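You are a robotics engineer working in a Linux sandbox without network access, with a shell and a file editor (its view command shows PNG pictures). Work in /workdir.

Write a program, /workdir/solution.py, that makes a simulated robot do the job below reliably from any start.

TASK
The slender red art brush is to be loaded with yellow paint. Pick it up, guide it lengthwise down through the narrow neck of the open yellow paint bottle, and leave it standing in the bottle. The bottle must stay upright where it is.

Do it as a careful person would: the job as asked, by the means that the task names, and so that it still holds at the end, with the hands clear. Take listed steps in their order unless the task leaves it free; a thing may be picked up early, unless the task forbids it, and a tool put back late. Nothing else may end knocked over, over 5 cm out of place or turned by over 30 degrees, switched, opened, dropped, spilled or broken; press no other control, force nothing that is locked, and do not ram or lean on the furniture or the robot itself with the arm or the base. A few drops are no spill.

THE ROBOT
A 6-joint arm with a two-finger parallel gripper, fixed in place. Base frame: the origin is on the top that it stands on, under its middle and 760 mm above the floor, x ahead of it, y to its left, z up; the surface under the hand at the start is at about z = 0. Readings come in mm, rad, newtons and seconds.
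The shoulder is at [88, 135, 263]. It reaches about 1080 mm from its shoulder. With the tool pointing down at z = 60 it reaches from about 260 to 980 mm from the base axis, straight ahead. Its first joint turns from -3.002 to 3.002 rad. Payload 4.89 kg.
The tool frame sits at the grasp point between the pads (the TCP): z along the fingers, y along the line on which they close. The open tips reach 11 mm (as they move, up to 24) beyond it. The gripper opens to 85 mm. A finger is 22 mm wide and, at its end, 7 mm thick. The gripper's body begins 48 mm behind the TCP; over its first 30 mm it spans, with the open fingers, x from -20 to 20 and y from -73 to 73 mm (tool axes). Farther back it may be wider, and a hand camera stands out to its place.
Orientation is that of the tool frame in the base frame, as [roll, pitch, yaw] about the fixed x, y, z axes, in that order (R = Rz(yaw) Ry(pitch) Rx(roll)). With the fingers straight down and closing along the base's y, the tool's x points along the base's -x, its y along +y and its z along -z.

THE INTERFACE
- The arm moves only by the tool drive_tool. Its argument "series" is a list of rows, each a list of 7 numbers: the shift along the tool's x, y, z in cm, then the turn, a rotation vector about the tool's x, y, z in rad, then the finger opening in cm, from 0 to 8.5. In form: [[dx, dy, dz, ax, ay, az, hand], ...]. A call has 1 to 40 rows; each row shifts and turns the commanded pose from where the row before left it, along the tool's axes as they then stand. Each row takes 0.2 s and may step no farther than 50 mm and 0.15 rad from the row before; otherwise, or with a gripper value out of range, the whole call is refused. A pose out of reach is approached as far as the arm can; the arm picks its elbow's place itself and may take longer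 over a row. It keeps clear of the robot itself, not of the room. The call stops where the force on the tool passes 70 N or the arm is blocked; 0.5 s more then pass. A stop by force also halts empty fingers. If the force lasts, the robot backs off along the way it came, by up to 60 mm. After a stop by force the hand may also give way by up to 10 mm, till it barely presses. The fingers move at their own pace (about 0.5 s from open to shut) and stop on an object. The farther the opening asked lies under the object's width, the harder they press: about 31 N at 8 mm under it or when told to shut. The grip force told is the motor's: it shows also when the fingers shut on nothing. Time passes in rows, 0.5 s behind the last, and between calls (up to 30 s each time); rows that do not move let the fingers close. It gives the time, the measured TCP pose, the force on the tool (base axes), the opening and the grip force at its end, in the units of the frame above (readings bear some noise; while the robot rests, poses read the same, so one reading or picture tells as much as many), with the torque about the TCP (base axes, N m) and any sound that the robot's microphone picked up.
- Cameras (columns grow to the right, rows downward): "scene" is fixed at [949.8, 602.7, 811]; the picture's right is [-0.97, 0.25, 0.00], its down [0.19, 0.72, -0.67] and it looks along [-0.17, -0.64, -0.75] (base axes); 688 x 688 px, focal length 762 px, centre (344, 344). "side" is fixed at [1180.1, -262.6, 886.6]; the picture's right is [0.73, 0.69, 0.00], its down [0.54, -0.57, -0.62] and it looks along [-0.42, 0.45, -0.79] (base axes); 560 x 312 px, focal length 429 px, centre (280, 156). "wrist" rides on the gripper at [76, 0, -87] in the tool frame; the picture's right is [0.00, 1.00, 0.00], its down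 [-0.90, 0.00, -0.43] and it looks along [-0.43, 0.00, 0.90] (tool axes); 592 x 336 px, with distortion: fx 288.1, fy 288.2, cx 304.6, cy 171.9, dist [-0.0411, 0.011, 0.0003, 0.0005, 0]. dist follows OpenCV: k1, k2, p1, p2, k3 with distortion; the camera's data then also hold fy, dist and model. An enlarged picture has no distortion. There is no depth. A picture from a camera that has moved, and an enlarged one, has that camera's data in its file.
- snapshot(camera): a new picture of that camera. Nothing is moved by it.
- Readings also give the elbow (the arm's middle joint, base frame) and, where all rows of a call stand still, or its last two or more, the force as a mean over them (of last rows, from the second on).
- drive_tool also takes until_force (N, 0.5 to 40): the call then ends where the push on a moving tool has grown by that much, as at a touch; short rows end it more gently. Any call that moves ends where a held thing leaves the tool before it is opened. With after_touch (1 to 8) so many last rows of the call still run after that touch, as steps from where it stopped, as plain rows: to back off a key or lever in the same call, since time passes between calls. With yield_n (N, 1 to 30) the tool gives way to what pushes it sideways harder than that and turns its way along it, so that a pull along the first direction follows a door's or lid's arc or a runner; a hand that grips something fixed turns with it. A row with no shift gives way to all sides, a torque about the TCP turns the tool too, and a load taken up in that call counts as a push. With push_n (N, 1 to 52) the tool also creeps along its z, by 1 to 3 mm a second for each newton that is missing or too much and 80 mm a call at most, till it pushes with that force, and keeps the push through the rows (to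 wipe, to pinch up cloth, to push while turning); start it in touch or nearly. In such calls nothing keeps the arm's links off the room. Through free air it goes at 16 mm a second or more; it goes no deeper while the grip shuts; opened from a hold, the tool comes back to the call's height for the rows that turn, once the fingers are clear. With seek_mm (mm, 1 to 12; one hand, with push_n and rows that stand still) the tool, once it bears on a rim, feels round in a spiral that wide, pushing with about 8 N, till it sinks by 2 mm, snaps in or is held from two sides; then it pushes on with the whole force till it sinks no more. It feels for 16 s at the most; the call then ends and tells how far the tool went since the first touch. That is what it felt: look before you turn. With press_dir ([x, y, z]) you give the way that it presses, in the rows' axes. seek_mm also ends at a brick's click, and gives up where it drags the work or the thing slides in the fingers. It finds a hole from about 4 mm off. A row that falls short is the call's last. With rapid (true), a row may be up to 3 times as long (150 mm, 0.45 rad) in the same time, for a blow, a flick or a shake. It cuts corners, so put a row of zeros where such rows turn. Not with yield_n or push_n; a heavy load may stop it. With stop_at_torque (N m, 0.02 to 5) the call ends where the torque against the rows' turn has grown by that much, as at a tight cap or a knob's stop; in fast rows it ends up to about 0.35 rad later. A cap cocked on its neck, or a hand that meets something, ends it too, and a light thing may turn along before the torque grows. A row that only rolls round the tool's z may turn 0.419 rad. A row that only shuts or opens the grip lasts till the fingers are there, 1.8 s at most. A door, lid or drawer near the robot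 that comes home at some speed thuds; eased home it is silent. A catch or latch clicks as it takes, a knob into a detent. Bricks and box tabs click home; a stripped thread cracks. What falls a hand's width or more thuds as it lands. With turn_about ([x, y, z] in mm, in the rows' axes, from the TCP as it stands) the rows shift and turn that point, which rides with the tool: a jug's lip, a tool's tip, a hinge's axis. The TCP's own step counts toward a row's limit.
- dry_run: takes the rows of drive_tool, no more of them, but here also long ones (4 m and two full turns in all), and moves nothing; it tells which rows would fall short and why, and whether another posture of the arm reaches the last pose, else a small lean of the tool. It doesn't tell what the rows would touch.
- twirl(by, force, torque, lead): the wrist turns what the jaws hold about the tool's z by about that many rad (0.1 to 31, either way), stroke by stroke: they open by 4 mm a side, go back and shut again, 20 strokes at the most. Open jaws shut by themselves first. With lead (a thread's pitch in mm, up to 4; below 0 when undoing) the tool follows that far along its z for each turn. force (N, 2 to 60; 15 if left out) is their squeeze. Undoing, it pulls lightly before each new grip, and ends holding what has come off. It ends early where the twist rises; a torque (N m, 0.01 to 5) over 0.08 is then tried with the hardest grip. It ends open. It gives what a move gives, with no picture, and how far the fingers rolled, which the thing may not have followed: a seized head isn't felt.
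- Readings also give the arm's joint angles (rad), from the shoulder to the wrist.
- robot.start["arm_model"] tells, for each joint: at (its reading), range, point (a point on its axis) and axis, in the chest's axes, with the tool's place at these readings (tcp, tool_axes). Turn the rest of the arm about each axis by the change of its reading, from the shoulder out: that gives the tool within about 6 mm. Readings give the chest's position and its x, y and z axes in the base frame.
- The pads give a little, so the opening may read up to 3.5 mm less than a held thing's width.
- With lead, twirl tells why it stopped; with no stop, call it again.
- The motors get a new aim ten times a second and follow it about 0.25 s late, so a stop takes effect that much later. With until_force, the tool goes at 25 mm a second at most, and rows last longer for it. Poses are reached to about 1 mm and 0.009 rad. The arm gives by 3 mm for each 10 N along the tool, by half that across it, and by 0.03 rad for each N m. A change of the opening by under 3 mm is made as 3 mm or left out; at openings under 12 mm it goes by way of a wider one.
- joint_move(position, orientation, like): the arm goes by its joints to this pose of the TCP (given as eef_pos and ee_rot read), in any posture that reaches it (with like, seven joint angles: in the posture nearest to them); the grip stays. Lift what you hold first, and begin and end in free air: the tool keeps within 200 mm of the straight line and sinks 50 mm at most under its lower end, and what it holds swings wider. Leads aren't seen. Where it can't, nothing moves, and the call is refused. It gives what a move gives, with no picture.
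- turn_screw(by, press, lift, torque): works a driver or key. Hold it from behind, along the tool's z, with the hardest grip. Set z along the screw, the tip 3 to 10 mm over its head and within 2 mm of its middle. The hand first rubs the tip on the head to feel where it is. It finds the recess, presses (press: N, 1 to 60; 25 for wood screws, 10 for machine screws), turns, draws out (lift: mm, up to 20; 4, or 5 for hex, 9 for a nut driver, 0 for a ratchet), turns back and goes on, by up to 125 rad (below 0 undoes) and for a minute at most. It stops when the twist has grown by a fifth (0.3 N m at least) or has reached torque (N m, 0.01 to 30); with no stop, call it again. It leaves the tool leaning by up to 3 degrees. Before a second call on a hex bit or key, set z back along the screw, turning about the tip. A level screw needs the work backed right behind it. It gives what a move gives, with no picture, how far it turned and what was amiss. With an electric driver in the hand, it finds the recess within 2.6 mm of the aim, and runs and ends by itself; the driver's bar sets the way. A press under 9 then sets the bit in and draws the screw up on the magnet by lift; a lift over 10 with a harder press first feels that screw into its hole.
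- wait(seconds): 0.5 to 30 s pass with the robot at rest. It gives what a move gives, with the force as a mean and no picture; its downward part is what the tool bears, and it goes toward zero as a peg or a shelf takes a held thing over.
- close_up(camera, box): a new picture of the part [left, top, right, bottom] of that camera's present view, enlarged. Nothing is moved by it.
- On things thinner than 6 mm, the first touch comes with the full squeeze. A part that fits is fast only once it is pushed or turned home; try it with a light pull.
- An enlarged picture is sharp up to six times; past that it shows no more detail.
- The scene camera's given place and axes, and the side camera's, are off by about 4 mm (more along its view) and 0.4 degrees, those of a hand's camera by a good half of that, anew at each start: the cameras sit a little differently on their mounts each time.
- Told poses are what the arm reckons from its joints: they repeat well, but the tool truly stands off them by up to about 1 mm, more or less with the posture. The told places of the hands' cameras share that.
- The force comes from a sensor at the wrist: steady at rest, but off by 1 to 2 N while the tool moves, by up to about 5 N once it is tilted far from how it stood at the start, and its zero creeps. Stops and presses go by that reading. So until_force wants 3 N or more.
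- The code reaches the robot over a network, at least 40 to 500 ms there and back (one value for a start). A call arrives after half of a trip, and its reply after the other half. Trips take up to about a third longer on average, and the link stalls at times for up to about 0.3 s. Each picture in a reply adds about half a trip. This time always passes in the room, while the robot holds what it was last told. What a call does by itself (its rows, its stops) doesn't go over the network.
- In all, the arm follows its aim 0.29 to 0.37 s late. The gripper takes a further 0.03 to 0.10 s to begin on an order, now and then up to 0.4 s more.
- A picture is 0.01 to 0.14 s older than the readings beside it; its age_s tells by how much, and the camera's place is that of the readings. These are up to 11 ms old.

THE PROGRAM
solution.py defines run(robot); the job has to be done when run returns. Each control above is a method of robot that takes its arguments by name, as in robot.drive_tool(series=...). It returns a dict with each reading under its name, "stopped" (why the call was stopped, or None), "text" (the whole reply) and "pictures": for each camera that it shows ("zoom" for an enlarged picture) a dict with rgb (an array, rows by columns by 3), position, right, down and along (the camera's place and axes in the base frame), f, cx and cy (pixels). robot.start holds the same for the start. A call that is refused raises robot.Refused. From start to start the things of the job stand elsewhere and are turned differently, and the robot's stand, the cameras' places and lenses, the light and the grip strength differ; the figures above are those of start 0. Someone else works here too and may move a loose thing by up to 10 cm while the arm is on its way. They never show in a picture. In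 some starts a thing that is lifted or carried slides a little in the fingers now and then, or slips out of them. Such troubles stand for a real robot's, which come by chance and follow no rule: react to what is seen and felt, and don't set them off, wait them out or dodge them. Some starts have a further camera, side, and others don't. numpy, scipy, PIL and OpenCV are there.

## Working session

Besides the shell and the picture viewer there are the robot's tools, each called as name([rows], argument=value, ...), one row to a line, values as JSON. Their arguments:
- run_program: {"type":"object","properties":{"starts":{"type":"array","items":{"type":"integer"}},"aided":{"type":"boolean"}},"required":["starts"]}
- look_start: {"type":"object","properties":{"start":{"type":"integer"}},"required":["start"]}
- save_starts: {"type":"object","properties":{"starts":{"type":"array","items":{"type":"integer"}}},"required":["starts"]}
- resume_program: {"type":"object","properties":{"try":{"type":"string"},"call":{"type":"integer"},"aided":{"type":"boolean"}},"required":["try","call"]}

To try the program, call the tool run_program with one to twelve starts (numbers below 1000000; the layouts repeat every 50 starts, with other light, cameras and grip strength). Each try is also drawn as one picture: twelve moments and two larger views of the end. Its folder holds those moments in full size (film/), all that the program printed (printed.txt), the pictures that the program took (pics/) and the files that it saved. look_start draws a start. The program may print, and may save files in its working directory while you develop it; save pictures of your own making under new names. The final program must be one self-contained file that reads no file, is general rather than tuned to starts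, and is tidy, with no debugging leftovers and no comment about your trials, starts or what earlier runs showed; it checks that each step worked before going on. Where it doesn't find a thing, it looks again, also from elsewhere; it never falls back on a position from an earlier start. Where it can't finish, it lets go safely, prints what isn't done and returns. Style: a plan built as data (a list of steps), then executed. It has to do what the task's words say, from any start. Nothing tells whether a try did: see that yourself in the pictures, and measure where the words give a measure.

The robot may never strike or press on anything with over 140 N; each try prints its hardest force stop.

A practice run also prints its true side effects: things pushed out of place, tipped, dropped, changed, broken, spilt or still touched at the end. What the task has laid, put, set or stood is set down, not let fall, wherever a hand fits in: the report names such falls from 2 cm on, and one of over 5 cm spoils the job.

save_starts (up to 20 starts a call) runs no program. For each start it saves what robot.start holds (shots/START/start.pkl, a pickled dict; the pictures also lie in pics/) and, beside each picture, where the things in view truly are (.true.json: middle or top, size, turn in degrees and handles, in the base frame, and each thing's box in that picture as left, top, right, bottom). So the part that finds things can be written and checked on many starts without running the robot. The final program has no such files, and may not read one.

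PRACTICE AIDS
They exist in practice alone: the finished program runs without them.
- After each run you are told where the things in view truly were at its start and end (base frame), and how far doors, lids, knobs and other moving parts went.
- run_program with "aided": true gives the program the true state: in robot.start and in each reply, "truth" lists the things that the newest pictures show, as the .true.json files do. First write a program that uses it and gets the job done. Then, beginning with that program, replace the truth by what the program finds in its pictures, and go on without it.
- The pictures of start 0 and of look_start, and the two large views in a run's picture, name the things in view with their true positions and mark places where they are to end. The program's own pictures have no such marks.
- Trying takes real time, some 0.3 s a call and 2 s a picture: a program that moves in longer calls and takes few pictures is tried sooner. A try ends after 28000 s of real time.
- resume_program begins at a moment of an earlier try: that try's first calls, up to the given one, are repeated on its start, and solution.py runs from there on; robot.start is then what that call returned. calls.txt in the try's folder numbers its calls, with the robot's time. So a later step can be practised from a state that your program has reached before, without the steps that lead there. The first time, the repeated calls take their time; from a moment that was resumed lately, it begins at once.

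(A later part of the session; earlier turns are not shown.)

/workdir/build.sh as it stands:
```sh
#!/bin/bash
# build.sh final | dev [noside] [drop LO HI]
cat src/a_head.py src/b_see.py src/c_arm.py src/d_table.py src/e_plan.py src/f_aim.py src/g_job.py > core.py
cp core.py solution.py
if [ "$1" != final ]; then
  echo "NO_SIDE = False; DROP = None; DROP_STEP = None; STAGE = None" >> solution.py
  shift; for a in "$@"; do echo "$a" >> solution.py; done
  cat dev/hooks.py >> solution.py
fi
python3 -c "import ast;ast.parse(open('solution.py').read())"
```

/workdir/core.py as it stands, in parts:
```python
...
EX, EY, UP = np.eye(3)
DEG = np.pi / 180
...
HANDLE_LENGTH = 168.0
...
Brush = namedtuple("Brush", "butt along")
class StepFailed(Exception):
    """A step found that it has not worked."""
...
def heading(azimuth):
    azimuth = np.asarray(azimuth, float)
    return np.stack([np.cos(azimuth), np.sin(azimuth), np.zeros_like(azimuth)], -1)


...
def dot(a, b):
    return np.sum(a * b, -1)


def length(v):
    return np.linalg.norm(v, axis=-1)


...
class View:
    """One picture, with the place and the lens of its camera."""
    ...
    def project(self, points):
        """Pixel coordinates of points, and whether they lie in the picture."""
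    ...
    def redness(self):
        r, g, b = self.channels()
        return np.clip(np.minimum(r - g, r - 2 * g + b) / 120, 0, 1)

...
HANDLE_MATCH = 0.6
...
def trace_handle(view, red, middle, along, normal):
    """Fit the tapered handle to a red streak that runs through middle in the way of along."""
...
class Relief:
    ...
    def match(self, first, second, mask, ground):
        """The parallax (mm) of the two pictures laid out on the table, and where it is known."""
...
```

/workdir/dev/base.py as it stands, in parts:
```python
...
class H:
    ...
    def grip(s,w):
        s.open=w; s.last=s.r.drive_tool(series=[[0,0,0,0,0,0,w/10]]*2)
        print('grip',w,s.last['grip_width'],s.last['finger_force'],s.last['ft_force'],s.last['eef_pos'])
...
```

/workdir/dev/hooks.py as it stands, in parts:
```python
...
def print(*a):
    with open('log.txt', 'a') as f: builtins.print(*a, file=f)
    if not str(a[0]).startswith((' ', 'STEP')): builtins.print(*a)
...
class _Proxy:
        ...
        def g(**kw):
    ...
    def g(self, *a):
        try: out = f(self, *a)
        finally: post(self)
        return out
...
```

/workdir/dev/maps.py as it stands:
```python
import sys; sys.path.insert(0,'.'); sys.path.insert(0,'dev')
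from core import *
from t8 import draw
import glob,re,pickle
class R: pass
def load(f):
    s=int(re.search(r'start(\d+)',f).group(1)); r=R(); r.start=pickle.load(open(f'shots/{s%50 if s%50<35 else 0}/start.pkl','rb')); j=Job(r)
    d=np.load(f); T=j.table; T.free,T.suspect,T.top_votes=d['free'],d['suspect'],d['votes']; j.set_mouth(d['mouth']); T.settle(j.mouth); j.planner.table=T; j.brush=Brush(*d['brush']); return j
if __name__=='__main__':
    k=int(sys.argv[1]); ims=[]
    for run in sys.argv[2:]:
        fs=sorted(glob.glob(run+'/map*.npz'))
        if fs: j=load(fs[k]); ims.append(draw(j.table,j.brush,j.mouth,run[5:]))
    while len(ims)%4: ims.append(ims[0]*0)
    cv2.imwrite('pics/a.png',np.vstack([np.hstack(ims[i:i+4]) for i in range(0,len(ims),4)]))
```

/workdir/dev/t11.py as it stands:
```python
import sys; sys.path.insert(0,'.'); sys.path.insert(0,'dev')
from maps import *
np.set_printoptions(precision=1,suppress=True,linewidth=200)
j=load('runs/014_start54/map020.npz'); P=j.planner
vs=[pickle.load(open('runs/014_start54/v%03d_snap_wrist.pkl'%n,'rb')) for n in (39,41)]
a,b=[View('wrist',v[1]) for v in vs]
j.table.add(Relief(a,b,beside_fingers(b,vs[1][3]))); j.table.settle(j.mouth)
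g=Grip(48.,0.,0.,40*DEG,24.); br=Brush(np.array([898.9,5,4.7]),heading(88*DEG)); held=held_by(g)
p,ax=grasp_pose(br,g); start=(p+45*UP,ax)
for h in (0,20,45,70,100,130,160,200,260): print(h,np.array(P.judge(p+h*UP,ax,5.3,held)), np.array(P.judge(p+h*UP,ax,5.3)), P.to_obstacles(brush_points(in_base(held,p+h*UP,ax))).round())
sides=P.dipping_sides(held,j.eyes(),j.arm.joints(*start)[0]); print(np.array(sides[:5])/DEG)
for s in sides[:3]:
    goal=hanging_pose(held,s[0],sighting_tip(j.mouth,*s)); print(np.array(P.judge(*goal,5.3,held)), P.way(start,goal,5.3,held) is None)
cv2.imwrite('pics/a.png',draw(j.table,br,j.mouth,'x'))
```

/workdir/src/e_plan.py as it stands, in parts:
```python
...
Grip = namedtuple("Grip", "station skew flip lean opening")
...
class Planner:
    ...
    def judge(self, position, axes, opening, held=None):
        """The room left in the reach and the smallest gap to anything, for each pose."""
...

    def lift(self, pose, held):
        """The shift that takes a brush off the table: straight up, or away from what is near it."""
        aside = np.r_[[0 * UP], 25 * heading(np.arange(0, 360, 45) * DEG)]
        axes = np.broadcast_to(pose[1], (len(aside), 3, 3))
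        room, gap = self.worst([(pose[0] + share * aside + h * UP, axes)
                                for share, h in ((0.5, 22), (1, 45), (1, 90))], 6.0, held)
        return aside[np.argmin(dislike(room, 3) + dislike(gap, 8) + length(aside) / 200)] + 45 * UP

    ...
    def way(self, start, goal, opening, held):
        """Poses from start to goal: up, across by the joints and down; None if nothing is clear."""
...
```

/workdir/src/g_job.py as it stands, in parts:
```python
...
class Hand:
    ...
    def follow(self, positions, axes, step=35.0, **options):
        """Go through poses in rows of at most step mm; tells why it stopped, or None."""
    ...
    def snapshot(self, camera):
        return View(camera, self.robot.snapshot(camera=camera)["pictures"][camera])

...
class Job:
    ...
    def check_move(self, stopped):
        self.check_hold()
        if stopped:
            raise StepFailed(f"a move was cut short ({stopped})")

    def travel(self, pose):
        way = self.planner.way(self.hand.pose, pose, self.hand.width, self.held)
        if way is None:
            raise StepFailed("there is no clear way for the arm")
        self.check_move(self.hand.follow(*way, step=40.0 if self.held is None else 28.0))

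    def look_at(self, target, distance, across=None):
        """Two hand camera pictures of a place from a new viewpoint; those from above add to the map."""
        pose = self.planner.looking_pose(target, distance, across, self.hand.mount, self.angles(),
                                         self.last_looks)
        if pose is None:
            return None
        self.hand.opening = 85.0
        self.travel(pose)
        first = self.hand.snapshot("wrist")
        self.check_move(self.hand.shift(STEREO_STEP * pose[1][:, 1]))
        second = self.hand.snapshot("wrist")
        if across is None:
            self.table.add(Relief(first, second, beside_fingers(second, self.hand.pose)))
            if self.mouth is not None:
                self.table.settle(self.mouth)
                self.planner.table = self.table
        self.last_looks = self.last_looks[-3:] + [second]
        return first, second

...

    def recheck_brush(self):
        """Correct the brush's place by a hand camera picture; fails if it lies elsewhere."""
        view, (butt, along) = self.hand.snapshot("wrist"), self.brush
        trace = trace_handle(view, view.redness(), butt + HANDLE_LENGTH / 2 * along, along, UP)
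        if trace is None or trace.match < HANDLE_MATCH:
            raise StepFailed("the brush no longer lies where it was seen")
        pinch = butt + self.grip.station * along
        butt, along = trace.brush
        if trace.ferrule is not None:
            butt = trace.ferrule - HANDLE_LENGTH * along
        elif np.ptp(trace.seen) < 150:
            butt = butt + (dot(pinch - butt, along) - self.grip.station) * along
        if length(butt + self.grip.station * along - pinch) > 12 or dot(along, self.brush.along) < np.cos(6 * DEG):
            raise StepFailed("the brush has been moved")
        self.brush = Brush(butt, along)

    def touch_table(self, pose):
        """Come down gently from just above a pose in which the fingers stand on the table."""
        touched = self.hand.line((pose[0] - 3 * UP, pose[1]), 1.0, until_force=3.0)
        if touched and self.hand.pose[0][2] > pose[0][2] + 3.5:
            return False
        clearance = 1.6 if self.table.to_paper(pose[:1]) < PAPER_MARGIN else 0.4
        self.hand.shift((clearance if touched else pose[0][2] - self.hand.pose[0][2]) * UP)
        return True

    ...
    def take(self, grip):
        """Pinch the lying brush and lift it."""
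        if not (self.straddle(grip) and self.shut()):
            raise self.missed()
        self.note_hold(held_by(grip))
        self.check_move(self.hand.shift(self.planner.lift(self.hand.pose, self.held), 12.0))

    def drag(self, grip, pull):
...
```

```bash
cd /workdir && cat >> dev/t11.py <<'E'
print('lift', P.lift((p,ax),held))
for dx in (-3,-2,-1,0,1,2,3,4,5,6):
    q=p+[dx,0,0]; print(dx, P.lift((q,ax),held), [round(float(P.judge(q+h*UP,ax,5.3,held)[1]),1) for h in (22,45,60,75,90,105,120)], P.way((q+45*UP,ax),goal,5.3,held) is None)
E
python3 dev/t11.py | tail -11; ls runs/014_start54
```

```text
lift [ 0.  0. 45.]
-3 [ 17.7 -17.7  45. ] [-4.3, -5.0, -5.0, -5.0, -5.0, 1.1, 15.9] False
-2 [ 17.7 -17.7  45. ] [-3.6, -5.0, -4.8, -5.0, -5.0, 1.0, 15.8] False
-1 [ 0.  0. 45.] [-4.4, -4.5, -3.8, -5.0, -5.0, 0.9, 15.8] False
0 [ 0.  0. 45.] [-5.0, -3.8, -2.8, -5.0, -5.0, 0.8, 15.8] False
1 [ 0.  0. 45.] [-5.0, -3.1, -1.8, -5.0, -5.0, 0.7, 15.7] False
2 [ 0.  0. 45.] [-5.0, -2.5, -1.3, -5.0, -5.0, 0.7, 15.7] True
3 [ 0.  0. 45.] [-5.0, -2.0, -1.7, -5.0, -5.0, 0.7, 15.7] True
4 [ 0.  0. 45.] [-4.8, -1.4, -2.1, -5.0, -5.0, 0.7, 15.7] True
5 [ -0. -25.  45.] [-4.0, -0.9, -2.4, -5.0, -5.0, 0.7, 15.7] True
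6 [ -0. -25.  45.] [-3.2, -0.3, -2.8, -5.0, -5.0, 0.7, 15.7] True
calls.txt
film
film.png
log.txt
map020.npz
pics
printed.txt
solution.py
v001_snap_scene.pkl
v002_clos_scene.pkl
v003_snap_scene.pkl
v005_snap_wrist.pkl
v007_snap_wrist.pkl
v009_snap_wrist.pkl
v011_snap_wrist.pkl
v012_clos_wrist.pkl
v014_snap_wrist.pkl
v016_snap_wrist.pkl
v018_snap_wrist.pkl
v020_snap_wrist.pkl
v022_clos_side.pkl
v023_snap_wrist.pkl
v025_snap_wrist.pkl
v027_snap_wrist.pkl
v039_snap_wrist.pkl
v041_snap_wrist.pkl
v043_clos_scene.pkl
v044_clos_side.pkl
v045_snap_wrist.pkl
v047_snap_wrist.pkl
v049_snap_wrist.pkl
```

```bash
cd /workdir && python3 - <<'E'
def sub(path, old, new):
    s=open(path).read(); assert s.count(old)==1,(path,old,s.count(old)); open(path,'w').write(s.replace(old,new))
def between(path, a, b, new):
    s=open(path).read(); i=s.index(a); j=s.index(b,i) if b else len(s); open(path,'w').write(s[:i]+new+s[j:])
P='src/e_plan.py'; G='src/g_job.py'
between(G,'    def travel(self','    def look_at','''    def rise(self):
        lift = self.planner.lift(self.hand.pose, self.hand.width, self.held)
        self.check_move(self.hand.shift(lift, 12.0))

    def travel(self, pose):
        """Go to a pose by a clear way; a hand that is hemmed in first rises out from among the things."""
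        for _ in range(4):
            way = self.planner.way(self.hand.pose, pose, self.hand.width, self.held)
            if way is not None:
                return self.check_move(self.hand.follow(*way, step=40.0 if self.held is None else 28.0))
            if self.hand.pose[0][2] < 350:
                self.rise()
        raise StepFailed("there is no clear way for the arm")

''')
sub(G,'''        self.check_move(self.hand.shift(self.planner.lift(self.hand.pose, self.held), 12.0))
''','''        self.rise()
''')
sub(P,'''    def lift(self, pose, held):
        """The shift that takes a brush off the table: straight up, or away from what is near it."""''','''    def lift(self, pose, opening, held):
        """A short shift upward: straight, or away from what is near."""''')
sub(P,'''(1, 45), (1, 90))], 6.0, held)''','''(1, 45), (1, 90))], opening, held)''')
between(G,'    def recheck_brush(self','    def touch_table','''    def recheck_brush(self):
        """Correct the brush's place by a hand camera picture; fails if it lies elsewhere."""
        view, old = self.hand.snapshot("wrist"), self.brush
        trace = trace_handle(view, view.redness(), old.butt + HANDLE_LENGTH / 2 * old.along, old.along, UP)
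        if trace is None or trace.match < HANDLE_MATCH:
            raise StepFailed("the brush no longer lies where it was seen")

        # Lengthwise, go by the end of the handle that lies ahead of the hand, if that is in the picture.
        butt, along = trace.brush
        ahead, station = (-along, 0.0) if self.grip.flip else (along, HANDLE_LENGTH)
        end = butt + trace.seen[0 if self.grip.flip else 1] * along + ahead
        if trace.ferrule is not None and not self.grip.flip:
            end = trace.ferrule
        elif not view.project(end + 8 * ahead)[1]:
            end = end + max(dot(old.butt + station * old.along - end, ahead), 0) * ahead
        new = Brush(end - station * along, along)
        shift = new.butt - old.butt + self.grip.station * (new.along - old.along)
        if length(shift) > 12 or dot(new.along, old.along) < np.cos(6 * DEG):
            raise StepFailed("the brush has been moved")
        self.brush = new

''')
E
./build.sh dev; cat > dev/t12.py <<'E'
# replay recheck on stored wrist pictures
import sys; sys.path.insert(0,'.')
from core import *
import glob,re,pickle
np.set_printoptions(precision=1,suppress=True,linewidth=200)
class Hd: pass
res=[]
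for f in sorted(glob.glob('runs/01[014]*/log.txt')+glob.glob('runs/00[89]*/log.txt')):
    d=f[:-8]; g=None
    for l in open(f):
        m=re.match(r'  GRIP st (\d+) skew (-?\d+) flip (\d+) lean (-?\d+) open (\d+)',l)
        if m: g=Grip(float(m[1]),int(m[2])*DEG,int(m[3])*DEG,int(m[4])*DEG,float(m[5]))
        m=re.match(r'  LOOK #(\d+) \[(.*?)\] (\S+) centre err \[(.*?)\]',l)
        if m:
            b=Brush(np.array(m[2].split(),float),heading(float(m[3])*DEG)); err=np.array(m[4].split(),float)
            kw,p,T,pose=pickle.load(open(d+'/v%03d_snap_wrist.pkl'%int(m[1]),'rb'))
            j=Job.__new__(Job); j.hand=Hd(); j.hand.snapshot=lambda c:View(c,p); j.brush=b; j.grip=g
            try: j.recheck_brush(); out=dot(j.brush.butt-b.butt,b.along)
            except StepFailed as e: out=str(e)[-10:]
            res.append((d[5:],int(m[1]),int(g.flip>0),g.station,round(pose[0][2]),round(float(length(err[:2])),1),out))
ok=[r for r in res if not isinstance(r[-1],str)]
print(len(res),len(ok),'max shift',max(abs(r[-1]) for r in ok))
for r in res:
    if (isinstance(r[-1],str) and r[5]<12) or (not isinstance(r[-1],str) and (abs(r[-1])>3 or r[5]>12)) or (r[2] and isinstance(r[-1],str)): print(r)
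print('flip',sum(r[2] for r in res))
E
python3 dev/t12.py
```

```text
390 358 max shift 11.00000383199747
('008_start22', 23, 1, 195.0, 137, 5.8, 'been moved')
('008_start22', 25, 1, 195.0, 69, 5.4, np.float64(11.00000383199747))
('008_start22', 44, 0, 48.0, 136, 5.6, 't was seen')
('008_start8', 25, 1, 125.0, 137, 3.3, np.float64(8.00001960106865))
('008_start8', 27, 1, 125.0, 71, 58.6, 't was seen')
('009_start23', 27, 1, 125.0, 70, 100.5, 't was seen')
('009_start7', 164, 0, 48.0, 135, 7.3, 't was seen')
('011_start15', 23, 1, 139.0, 138, 4.2, np.float64(9.000001455507798))
('011_start24', 24, 1, 125.0, 137, 1.3, np.float64(4.000000006688517))
('011_start24', 26, 1, 125.0, 71, 57.5, 't was seen')
('011_start24', 47, 1, 153.0, 136, 1.7, np.float64(6.000004772095505))
('011_start24', 49, 1, 153.0, 72, 1.6, np.float64(7.000014042810568))
('011_start28', 27, 1, 125.0, 29, 77.5, 't was seen')
('011_start4', 23, 1, 139.0, 138, 1.1, np.float64(4.000000022699737))
('011_start4', 25, 1, 139.0, 71, 60.4, 't was seen')
('014_start104', 23, 1, 139.0, 137, 2.0, np.float64(5.000024967728339))
('014_start104', 25, 1, 139.0, 71, 2.0, np.float64(5.000002236163543))
('014_start108', 23, 1, 125.0, 136, 3.7, np.float64(3.0000133317849826))
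('014_start108', 25, 1, 125.0, 72, 63.4, 't was seen')
('014_start108', 48, 1, 125.0, 135, 3.7, np.float64(3.0000001040801094))
('014_start122', 23, 1, 195.0, 135, 5.6, 'been moved')
('014_start122', 25, 1, 195.0, 70, 5.6, 'been moved')
('014_start154', 23, 1, 139.0, 136, 3.1, np.float64(4.000017566226355))
('014_start154', 25, 1, 139.0, 70, 81.9, 't was seen')
('014_start4', 24, 1, 139.0, 138, 1.0, np.float64(4.000001656295077))
('014_start4', 26, 1, 139.0, 72, 57.9, 'been moved')
('014_start4', 28, 1, 139.0, 31, 61.9, 'been moved')
('014_start54', 23, 1, 139.0, 135, 3.4, np.float64(3.0000012795308155))
('014_start54', 25, 1, 139.0, 70, 59.0, 'been moved')
('014_start54', 27, 1, 139.0, 29, 92.2, 'been moved')
('014_start58', 25, 1, 111.0, 137, 3.2, np.float64(6.000011357042004))
('014_start58', 27, 1, 111.0, 71, 2.2, np.float64(8.000012300641712))
('014_start58', 29, 1, 111.0, 31, 2.3, np.float64(10.000002609491421))
('014_start72', 23, 1, 195.0, 135, 3.8, 'been moved')
('014_start72', 25, 1, 195.0, 69, 3.8, 'been moved')
flip 69
```

```bash
cd /workdir && wc -l src/*.py && cat build.sh && cat src/a_head.py src/b_see.py
```

```text
   68 src/a_head.py
  250 src/b_see.py
  102 src/c_arm.py
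  128 src/d_table.py
  325 src/e_plan.py
   50 src/f_aim.py
  582 src/g_job.py
 1505 total
#!/bin/bash
# build.sh final | dev [noside] [drop LO HI]
cat src/a_head.py src/b_see.py src/c_arm.py src/d_table.py src/e_plan.py src/f_aim.py src/g_job.py > core.py
cp core.py solution.py
if [ "$1" != final ]; then
  echo "NO_SIDE = False; DROP = None; DROP_STEP = None; STAGE = None" >> solution.py
  shift; for a in "$@"; do echo "$a" >> solution.py; done
  cat dev/hooks.py >> solution.py
fi
python3 -c "import ast;ast.parse(open('solution.py').read())"
"""Stand the red art brush, bristles down, in the open yellow paint bottle.

The brush is pinched near the end of its handle with the hand leaning, so that it can be hung
upright and lowered until the bristles touch the bottom.  A brush that lies badly for that grip
is first laid down afresh.  Lengths are in mm and angles in rad, in the base frame.
"""
from collections import namedtuple
from itertools import product

import cv2
import numpy as np
from scipy import ndimage, optimize
from scipy.spatial.transform import Rotation

EX, EY, UP = np.eye(3)
DEG = np.pi / 180

# The brush.  A station is a distance from the end of the handle.
BRUSH_LENGTH = 225.0
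HANDLE_LENGTH = 168.0
HANDLE_WIDTHS = ([0, 48, 138, HANDLE_LENGTH], [3.2, 6.0, 9.2, 6.8])
BRUSH_REST_HEIGHT = 4.7
BALANCE_STATION = 125.0
DIP_STATION = 48.0

# The bottle.
RIM_HEIGHT = 153.0
MOUTH_RADIUS = 12.0
BOTTLE_RADII = ([0, 108, 122, 133, 135, RIM_HEIGHT], [26, 26, 22, 16, 13.4, 13.4])
BOTTLE_FLOOR = 6.0

# The fingers.
TIP_REACH = 24.2
PAD_HALF_WIDTH = 11.0
FINGER_DROP = 29.0

Brush = namedtuple("Brush", "butt along")


class StepFailed(Exception):
    """A step found that it has not worked."""


def unit(v):
    return v / np.linalg.norm(v, axis=-1, keepdims=True)


def heading(azimuth):
    azimuth = np.asarray(azimuth, float)
    return np.stack([np.cos(azimuth), np.sin(azimuth), np.zeros_like(azimuth)], -1)


def azimuth_of(v):
    return np.arctan2(v[..., 1], v[..., 0])


def dot(a, b):
    return np.sum(a * b, -1)


def length(v):
    return np.linalg.norm(v, axis=-1)


def combinations(*values):
    """One array for each argument; together they run through all combinations."""
    return [v.ravel() for v in np.meshgrid(*values, indexing="ij")]


# ---------------------------------------------------------------- pictures

class View:
    """One picture, with the place and the lens of its camera."""

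    def __init__(self, camera, picture):
        self.camera = camera
        self.rgb = np.asarray(picture["rgb"], np.float32)
        self.eye = np.asarray(picture["position"], float)
        self.axes = np.array([picture[k] for k in ("right", "down", "along")], float)
        self.focal = np.array([picture["f"], picture.get("fy") or picture["f"]], float)
        self.centre = np.array([picture["cx"], picture["cy"]], float)
        self.dist = picture.get("dist")
        self.size = np.array(self.rgb.shape[1::-1])

    def project(self, points):
        """Pixel coordinates of points, and whether they lie in the picture."""
        local = (np.asarray(points, float) - self.eye) @ self.axes.T
        depth = np.maximum(local[..., 2], 1.0)
        x, y = local[..., 0] / depth, local[..., 1] / depth
        if self.dist is not None:
            k1, k2, p1, p2, k3 = self.dist[:5]
            r2 = np.minimum(x * x + y * y, 3.0)
            gain = 1 + r2 * (k1 + r2 * (k2 + r2 * k3))
            x, y = (x * gain + 2 * p1 * x * y + p2 * (r2 + 2 * x * x),
                    y * gain + 2 * p2 * x * y + p1 * (r2 + 2 * y * y))
        pixel = np.stack([x, y], -1) * self.focal + self.centre
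        inside = (local[..., 2] > 20) & np.all((pixel > 1) & (pixel < self.size - 1), -1)
        return pixel, inside

    def sample(self, image, points):
        """Values of an image-sized map at points (0 outside), and which lie in the picture."""
        pixel, inside = self.project(points)
        rows_columns = np.moveaxis(pixel[..., ::-1] - 0.5, -1, 0)
        return ndimage.map_coordinates(image, rows_columns, order=1) * inside, inside

    def channels(self):
        return np.moveaxis(self.rgb, -1, 0)

    def redness(self):
        r, g, b = self.channels()
        return np.clip(np.minimum(r - g, r - 2 * g + b) / 120, 0, 1)

    def tanness(self):
        r, g, b = self.channels()
        return np.clip(np.minimum(1.5 * (r - g), g - b) / 30, 0, 1)

    def yellowness(self):
        r, g, b = self.channels()
        top = np.maximum(r, g) + 20
        strong = np.clip(((np.minimum(r, g) - b) / top - 0.25) / 0.15, 0, 1)
        not_green = np.clip(((r - g) / top + 0.07) / 0.05, 0, 1)
        not_orange = np.clip((0.32 - (r - g) / top) / 0.07, 0, 1)
        return strong * not_green * not_orange


def plane_grid(middle, u, v, half_u, half_v, step):
    """Points of a rectangle, as an array of rows (along v) by columns (along u)."""
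    a = np.arange(-half_u, half_u + step / 2, step)
    b = np.arange(-half_v, half_v + step / 2, step)
    return middle + a[None, :, None] * u + b[:, None, None] * v


# ---------------------------------------------------------------- the bottle in a picture

def spot_bottle(view, middle, half):
    """Rough place of the mouth from the bottle's yellow outline, and the match (0 to 1)."""
    yellow = view.yellowness()
    heights = np.array([4, 20, 45, 70, 88, 98, 108, 118, 127, 143, 150])
    radii = np.interp(heights, *BOTTLE_RADII)
    weights = np.where(heights > 80, 1.0, 0.5)
    for half, step in ((half, 10.0), (14.0, 2.0)):
        feet = plane_grid(middle * [1, 1, 0], EX, EY, half, half, step).reshape(-1, 3)
        across = unit(np.cross(UP, feet - view.eye))[:, None]
        axis = feet[:, None] + heights[:, None] * UP

        def band(offsets):
            sides = [view.sample(yellow, axis + s * offsets[:, None] * across)[0] for s in (-1, 1)]
            return np.mean(sides, 0) @ weights / weights.sum()

        match = (band(0.3 * radii) + band(0.8 * radii)) / 2 - band(radii + 10)
        beyond = unit((feet - view.eye) * [1, 1, 0]) * 26 + feet + RIM_HEIGHT * UP
        match -= 0.25 * view.sample(yellow, beyond)[0]
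        middle = feet[np.argmax(match)]
    return middle + RIM_HEIGHT * UP, match.max()


def fit_mouth(view, guess, half):
    """The middle of the bright rim round the darker opening, or None."""
    light = np.log(ndimage.gaussian_filter(view.rgb[..., :2].mean(-1), 0.7) + 10)
    yellow = view.yellowness()
    spokes = heading(np.linspace(0, 2 * np.pi, 48, endpoint=False))
    middle = guess * [1, 1, 0] + RIM_HEIGHT * UP
    for half, step in ((half, 0.7), (1.0, 0.1)):
        places = plane_grid(middle, EX, EY, half, half, step).reshape(-1, 1, 3)
        inner = places + (MOUTH_RADIUS - 1.0) * spokes
        rim = places + (MOUTH_RADIUS + 0.6) * spokes
        (dark, seen_dark), (bright, seen_bright) = view.sample(light, inner), view.sample(light, rim)
        edge = np.tanh((bright - dark) / 0.2) * seen_dark * seen_bright
        match = np.mean(edge * (0.3 + 0.7 * view.sample(yellow, inner)[0]), 1)
        middle = places[np.argmax(match), 0]
    return middle if match.max() > 0.3 else None


# ---------------------------------------------------------------- the brush in a picture

Trace = namedtuple("Trace", "brush match seen ferrule")
HANDLE_MATCH = 0.6


def handle_mask(station, offset):
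    """How far the red handle covers points given along and across its axis (0 to 1)."""
    half_width = np.interp(station, *HANDLE_WIDTHS) / 2
    ends = np.minimum(station, HANDLE_LENGTH - station)
    return np.clip(half_width - np.abs(offset) + 0.5, 0, 1) * np.clip(ends + 0.5, 0, 1)


def red_streaks(view, red, middle, u, v, half_u, half_v, angles):
    """The likeliest places and directions of a thin red streak within a plane."""
    step = 2.0
    grid = plane_grid(middle, u, v, half_u, half_v, step)
    flat = view.sample(red, grid)[0].astype(np.float32)
    disk = cv2.getStructuringElement(cv2.MORPH_ELLIPSE, (11, 11))
    thin = np.minimum(cv2.morphologyEx(flat, cv2.MORPH_TOPHAT, disk), 0.35)
    b, a = np.mgrid[-38:39, -38:39] * step
    best, best_angle = np.full(flat.shape, -1.0), np.zeros(flat.shape)
    for angle in angles:
        along = np.abs(a * np.cos(angle) + b * np.sin(angle)) < 75
        off = np.abs(b * np.cos(angle) - a * np.sin(angle))
        core, flank = along & (off < 3), along & (off > 8) & (off < 14)
        kernel = (core / core.sum() - flank / flank.sum()).astype(np.float32)
        response = cv2.filter2D(thin, -1, kernel, borderType=cv2.BORDER_CONSTANT)
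        best_angle[response > best] = angle
        best = np.maximum(best, response)
    streaks = []
    for _ in range(3):
        at = np.unravel_index(np.argmax(best), best.shape)
        if best[at] > 0.03:
            streaks.append((grid[at], np.cos(best_angle[at]) * u + np.sin(best_angle[at]) * v))
        best[length(grid - grid[at]) < 70] = -1
    return streaks


def trace_handle(view, red, middle, along, normal):
    """Fit the tapered handle to a red streak that runs through middle in the way of along."""
    stations, offsets = np.arange(-170.0, 171.0), np.arange(-10, 10.1, 0.5)
    for _ in range(3):
        across = np.cross(normal, along)
        strip, seen = view.sample(red, plane_grid(middle, along, across, 170, 10, 0.5)[:, ::2])
        seen = seen.all(0)
        flanks = np.maximum(strip[:4].mean(0), strip[-4:].mean(0))
        strip = np.maximum(strip - flanks, 0) * seen
        level = np.percentile(strip.max(0), 85)
        if level < 0.12:
            return None
        strip = np.clip(strip / level, 0, 1)
        body = np.maximum(strip - 0.3, 0)
        on = ndimage.binary_opening(body.sum(0) > 1.5, np.ones(7))
        if on.sum() < 35:
            return None
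        centres = (offsets @ body)[on] / body.sum(0)[on]
        weights = np.ones(on.sum())
        for _ in range(6):
            slope, shift = np.polyfit(stations[on], centres, 1, w=weights)
            weights = 1 / np.hypot(1, (centres - shift - slope * stations[on]) / 0.4)
        middle, along = middle + shift * across, unit(along + slope * across)

    butts = np.arange(-170.0, 3.0)
    model = handle_mask(stations - butts[:, None, None], offsets[:, None]) * seen
    overlap = np.einsum("kij,ij->k", model, strip)
    norms = np.sqrt(np.sum(model ** 2, (1, 2)) * np.sum(strip ** 2)) + 1e-6
    best = np.argmax(overlap / norms)
    station = stations - butts[best]
    shown = station[on & (station > 0) & (station < HANDLE_LENGTH)]
    if len(shown) < 35:
        return None

    core = strip[np.abs(offsets) <= 2.5].mean(0)
    drop = np.convolve(core, np.r_[-np.ones(4), 0, np.ones(4)] / 4, "same")
    drop *= (np.abs(station - HANDLE_LENGTH) < 15) & ndimage.binary_erosion(seen, np.ones(9))
    ferrule = middle + stations[np.argmax(drop)] * along if drop.max() > 0.45 else None
    brush = Brush(middle + butts[best] * along, along)
    return Trace(brush, overlap[best] / norms[best], (shown[0], shown[-1]), ferrule)


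def find_brush_in_plane(view, middle, u, v, half, least_match):
    """The best trace of a brush taken to lie round middle in the plane of u and v, or None."""
    red, tan, normal = view.redness(), view.tanness(), np.cross(u, v)
    streaks = red_streaks(view, red, middle, u, v, half, half, np.arange(0, 180, 3) * DEG)
    traces = [trace_handle(view, red, place, way * along, normal)
              for (place, along), way in product(streaks, (1, -1))]

    def likelihood(trace):
        butt, along = trace.brush
        end = plane_grid(butt + 207 * along, along, np.cross(normal, along), 9, 8, 1.0)
        patch = view.sample(tan, end)[0]
        bristles = patch[6:11].mean() - patch[[0, -1]].mean()
        return trace.match + 0.3 * bristles - 0.3 * along[2] ** 3

    return max((t for t in traces if t and t.match > least_match), key=likelihood, default=None)


def is_whole(trace):
    """Whether a trace shows so much of the handle that the brush's place is certain."""
    if trace.ferrule is not None and trace.match > 0.88:
        return np.ptp(trace.seen) > 90
    return trace.match > 0.75 and np.ptp(trace.seen) > 145


def find_lying_brush(view, middle, half):
    """The best trace of the brush lying on the table round middle, or None."""
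    middle = middle * [1, 1, 0] + BRUSH_REST_HEIGHT * UP
    return find_brush_in_plane(view, middle, EX, EY, half, HANDLE_MATCH)


def triangulate_brush(first, second, near):
    """The brush in space from two pictures taken a step apart, or None where they do not tell."""
    sight = unit(near - first.eye)
    u = unit(np.cross(first.axes[1], sight))
    one, other = (find_brush_in_plane(view, near, u, np.cross(sight, u), 240.0, 0.4)
                  for view in (first, second))
    if one is None or other is None:
        return None
    normal = unit(np.cross(other.brush.along, other.brush.butt - second.eye))
    apart = dot(second.eye - first.eye, normal)
    rays = one.brush.butt + np.outer(one.seen, one.brush.along) - first.eye
    ends = first.eye + rays * (apart / (rays @ normal))[:, None]
    if abs(apart) < 15 or length(ends - near).max() > 350 or ends[:, 2].min() < -20:
        return None
    middle, along = ends.mean(0), unit(ends[1] - ends[0])
    trace = find_brush_in_plane(first, middle, along, unit(np.cross(along, middle - first.eye)), 90.0, 0.5)
    if trace is None:
        return None
    butt, along = trace.brush
    lower_part_hidden = along[2] < 0 and np.ptp(trace.seen) < 130
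    return Brush(butt + trace.seen[0] * along if lower_part_hidden else butt, along)


def find_upheld_brush(view, expected):
    """The trace of a brush that is off the table and roughly as expected, or None."""
    red = view.redness()
    middle = expected.butt + HANDLE_LENGTH / 2 * expected.along
    across = unit(np.cross(expected.along, middle - view.eye))
    normal = np.cross(expected.along, across)
    streaks = red_streaks(view, red, middle, expected.along, across, 130, 70,
                          np.arange(-42, 43, 3) * DEG)
    traces = [trace_handle(view, red, place, along, normal) for place, along in streaks]
    return max(filter(None, traces), key=lambda trace: trace.match, default=None)
```

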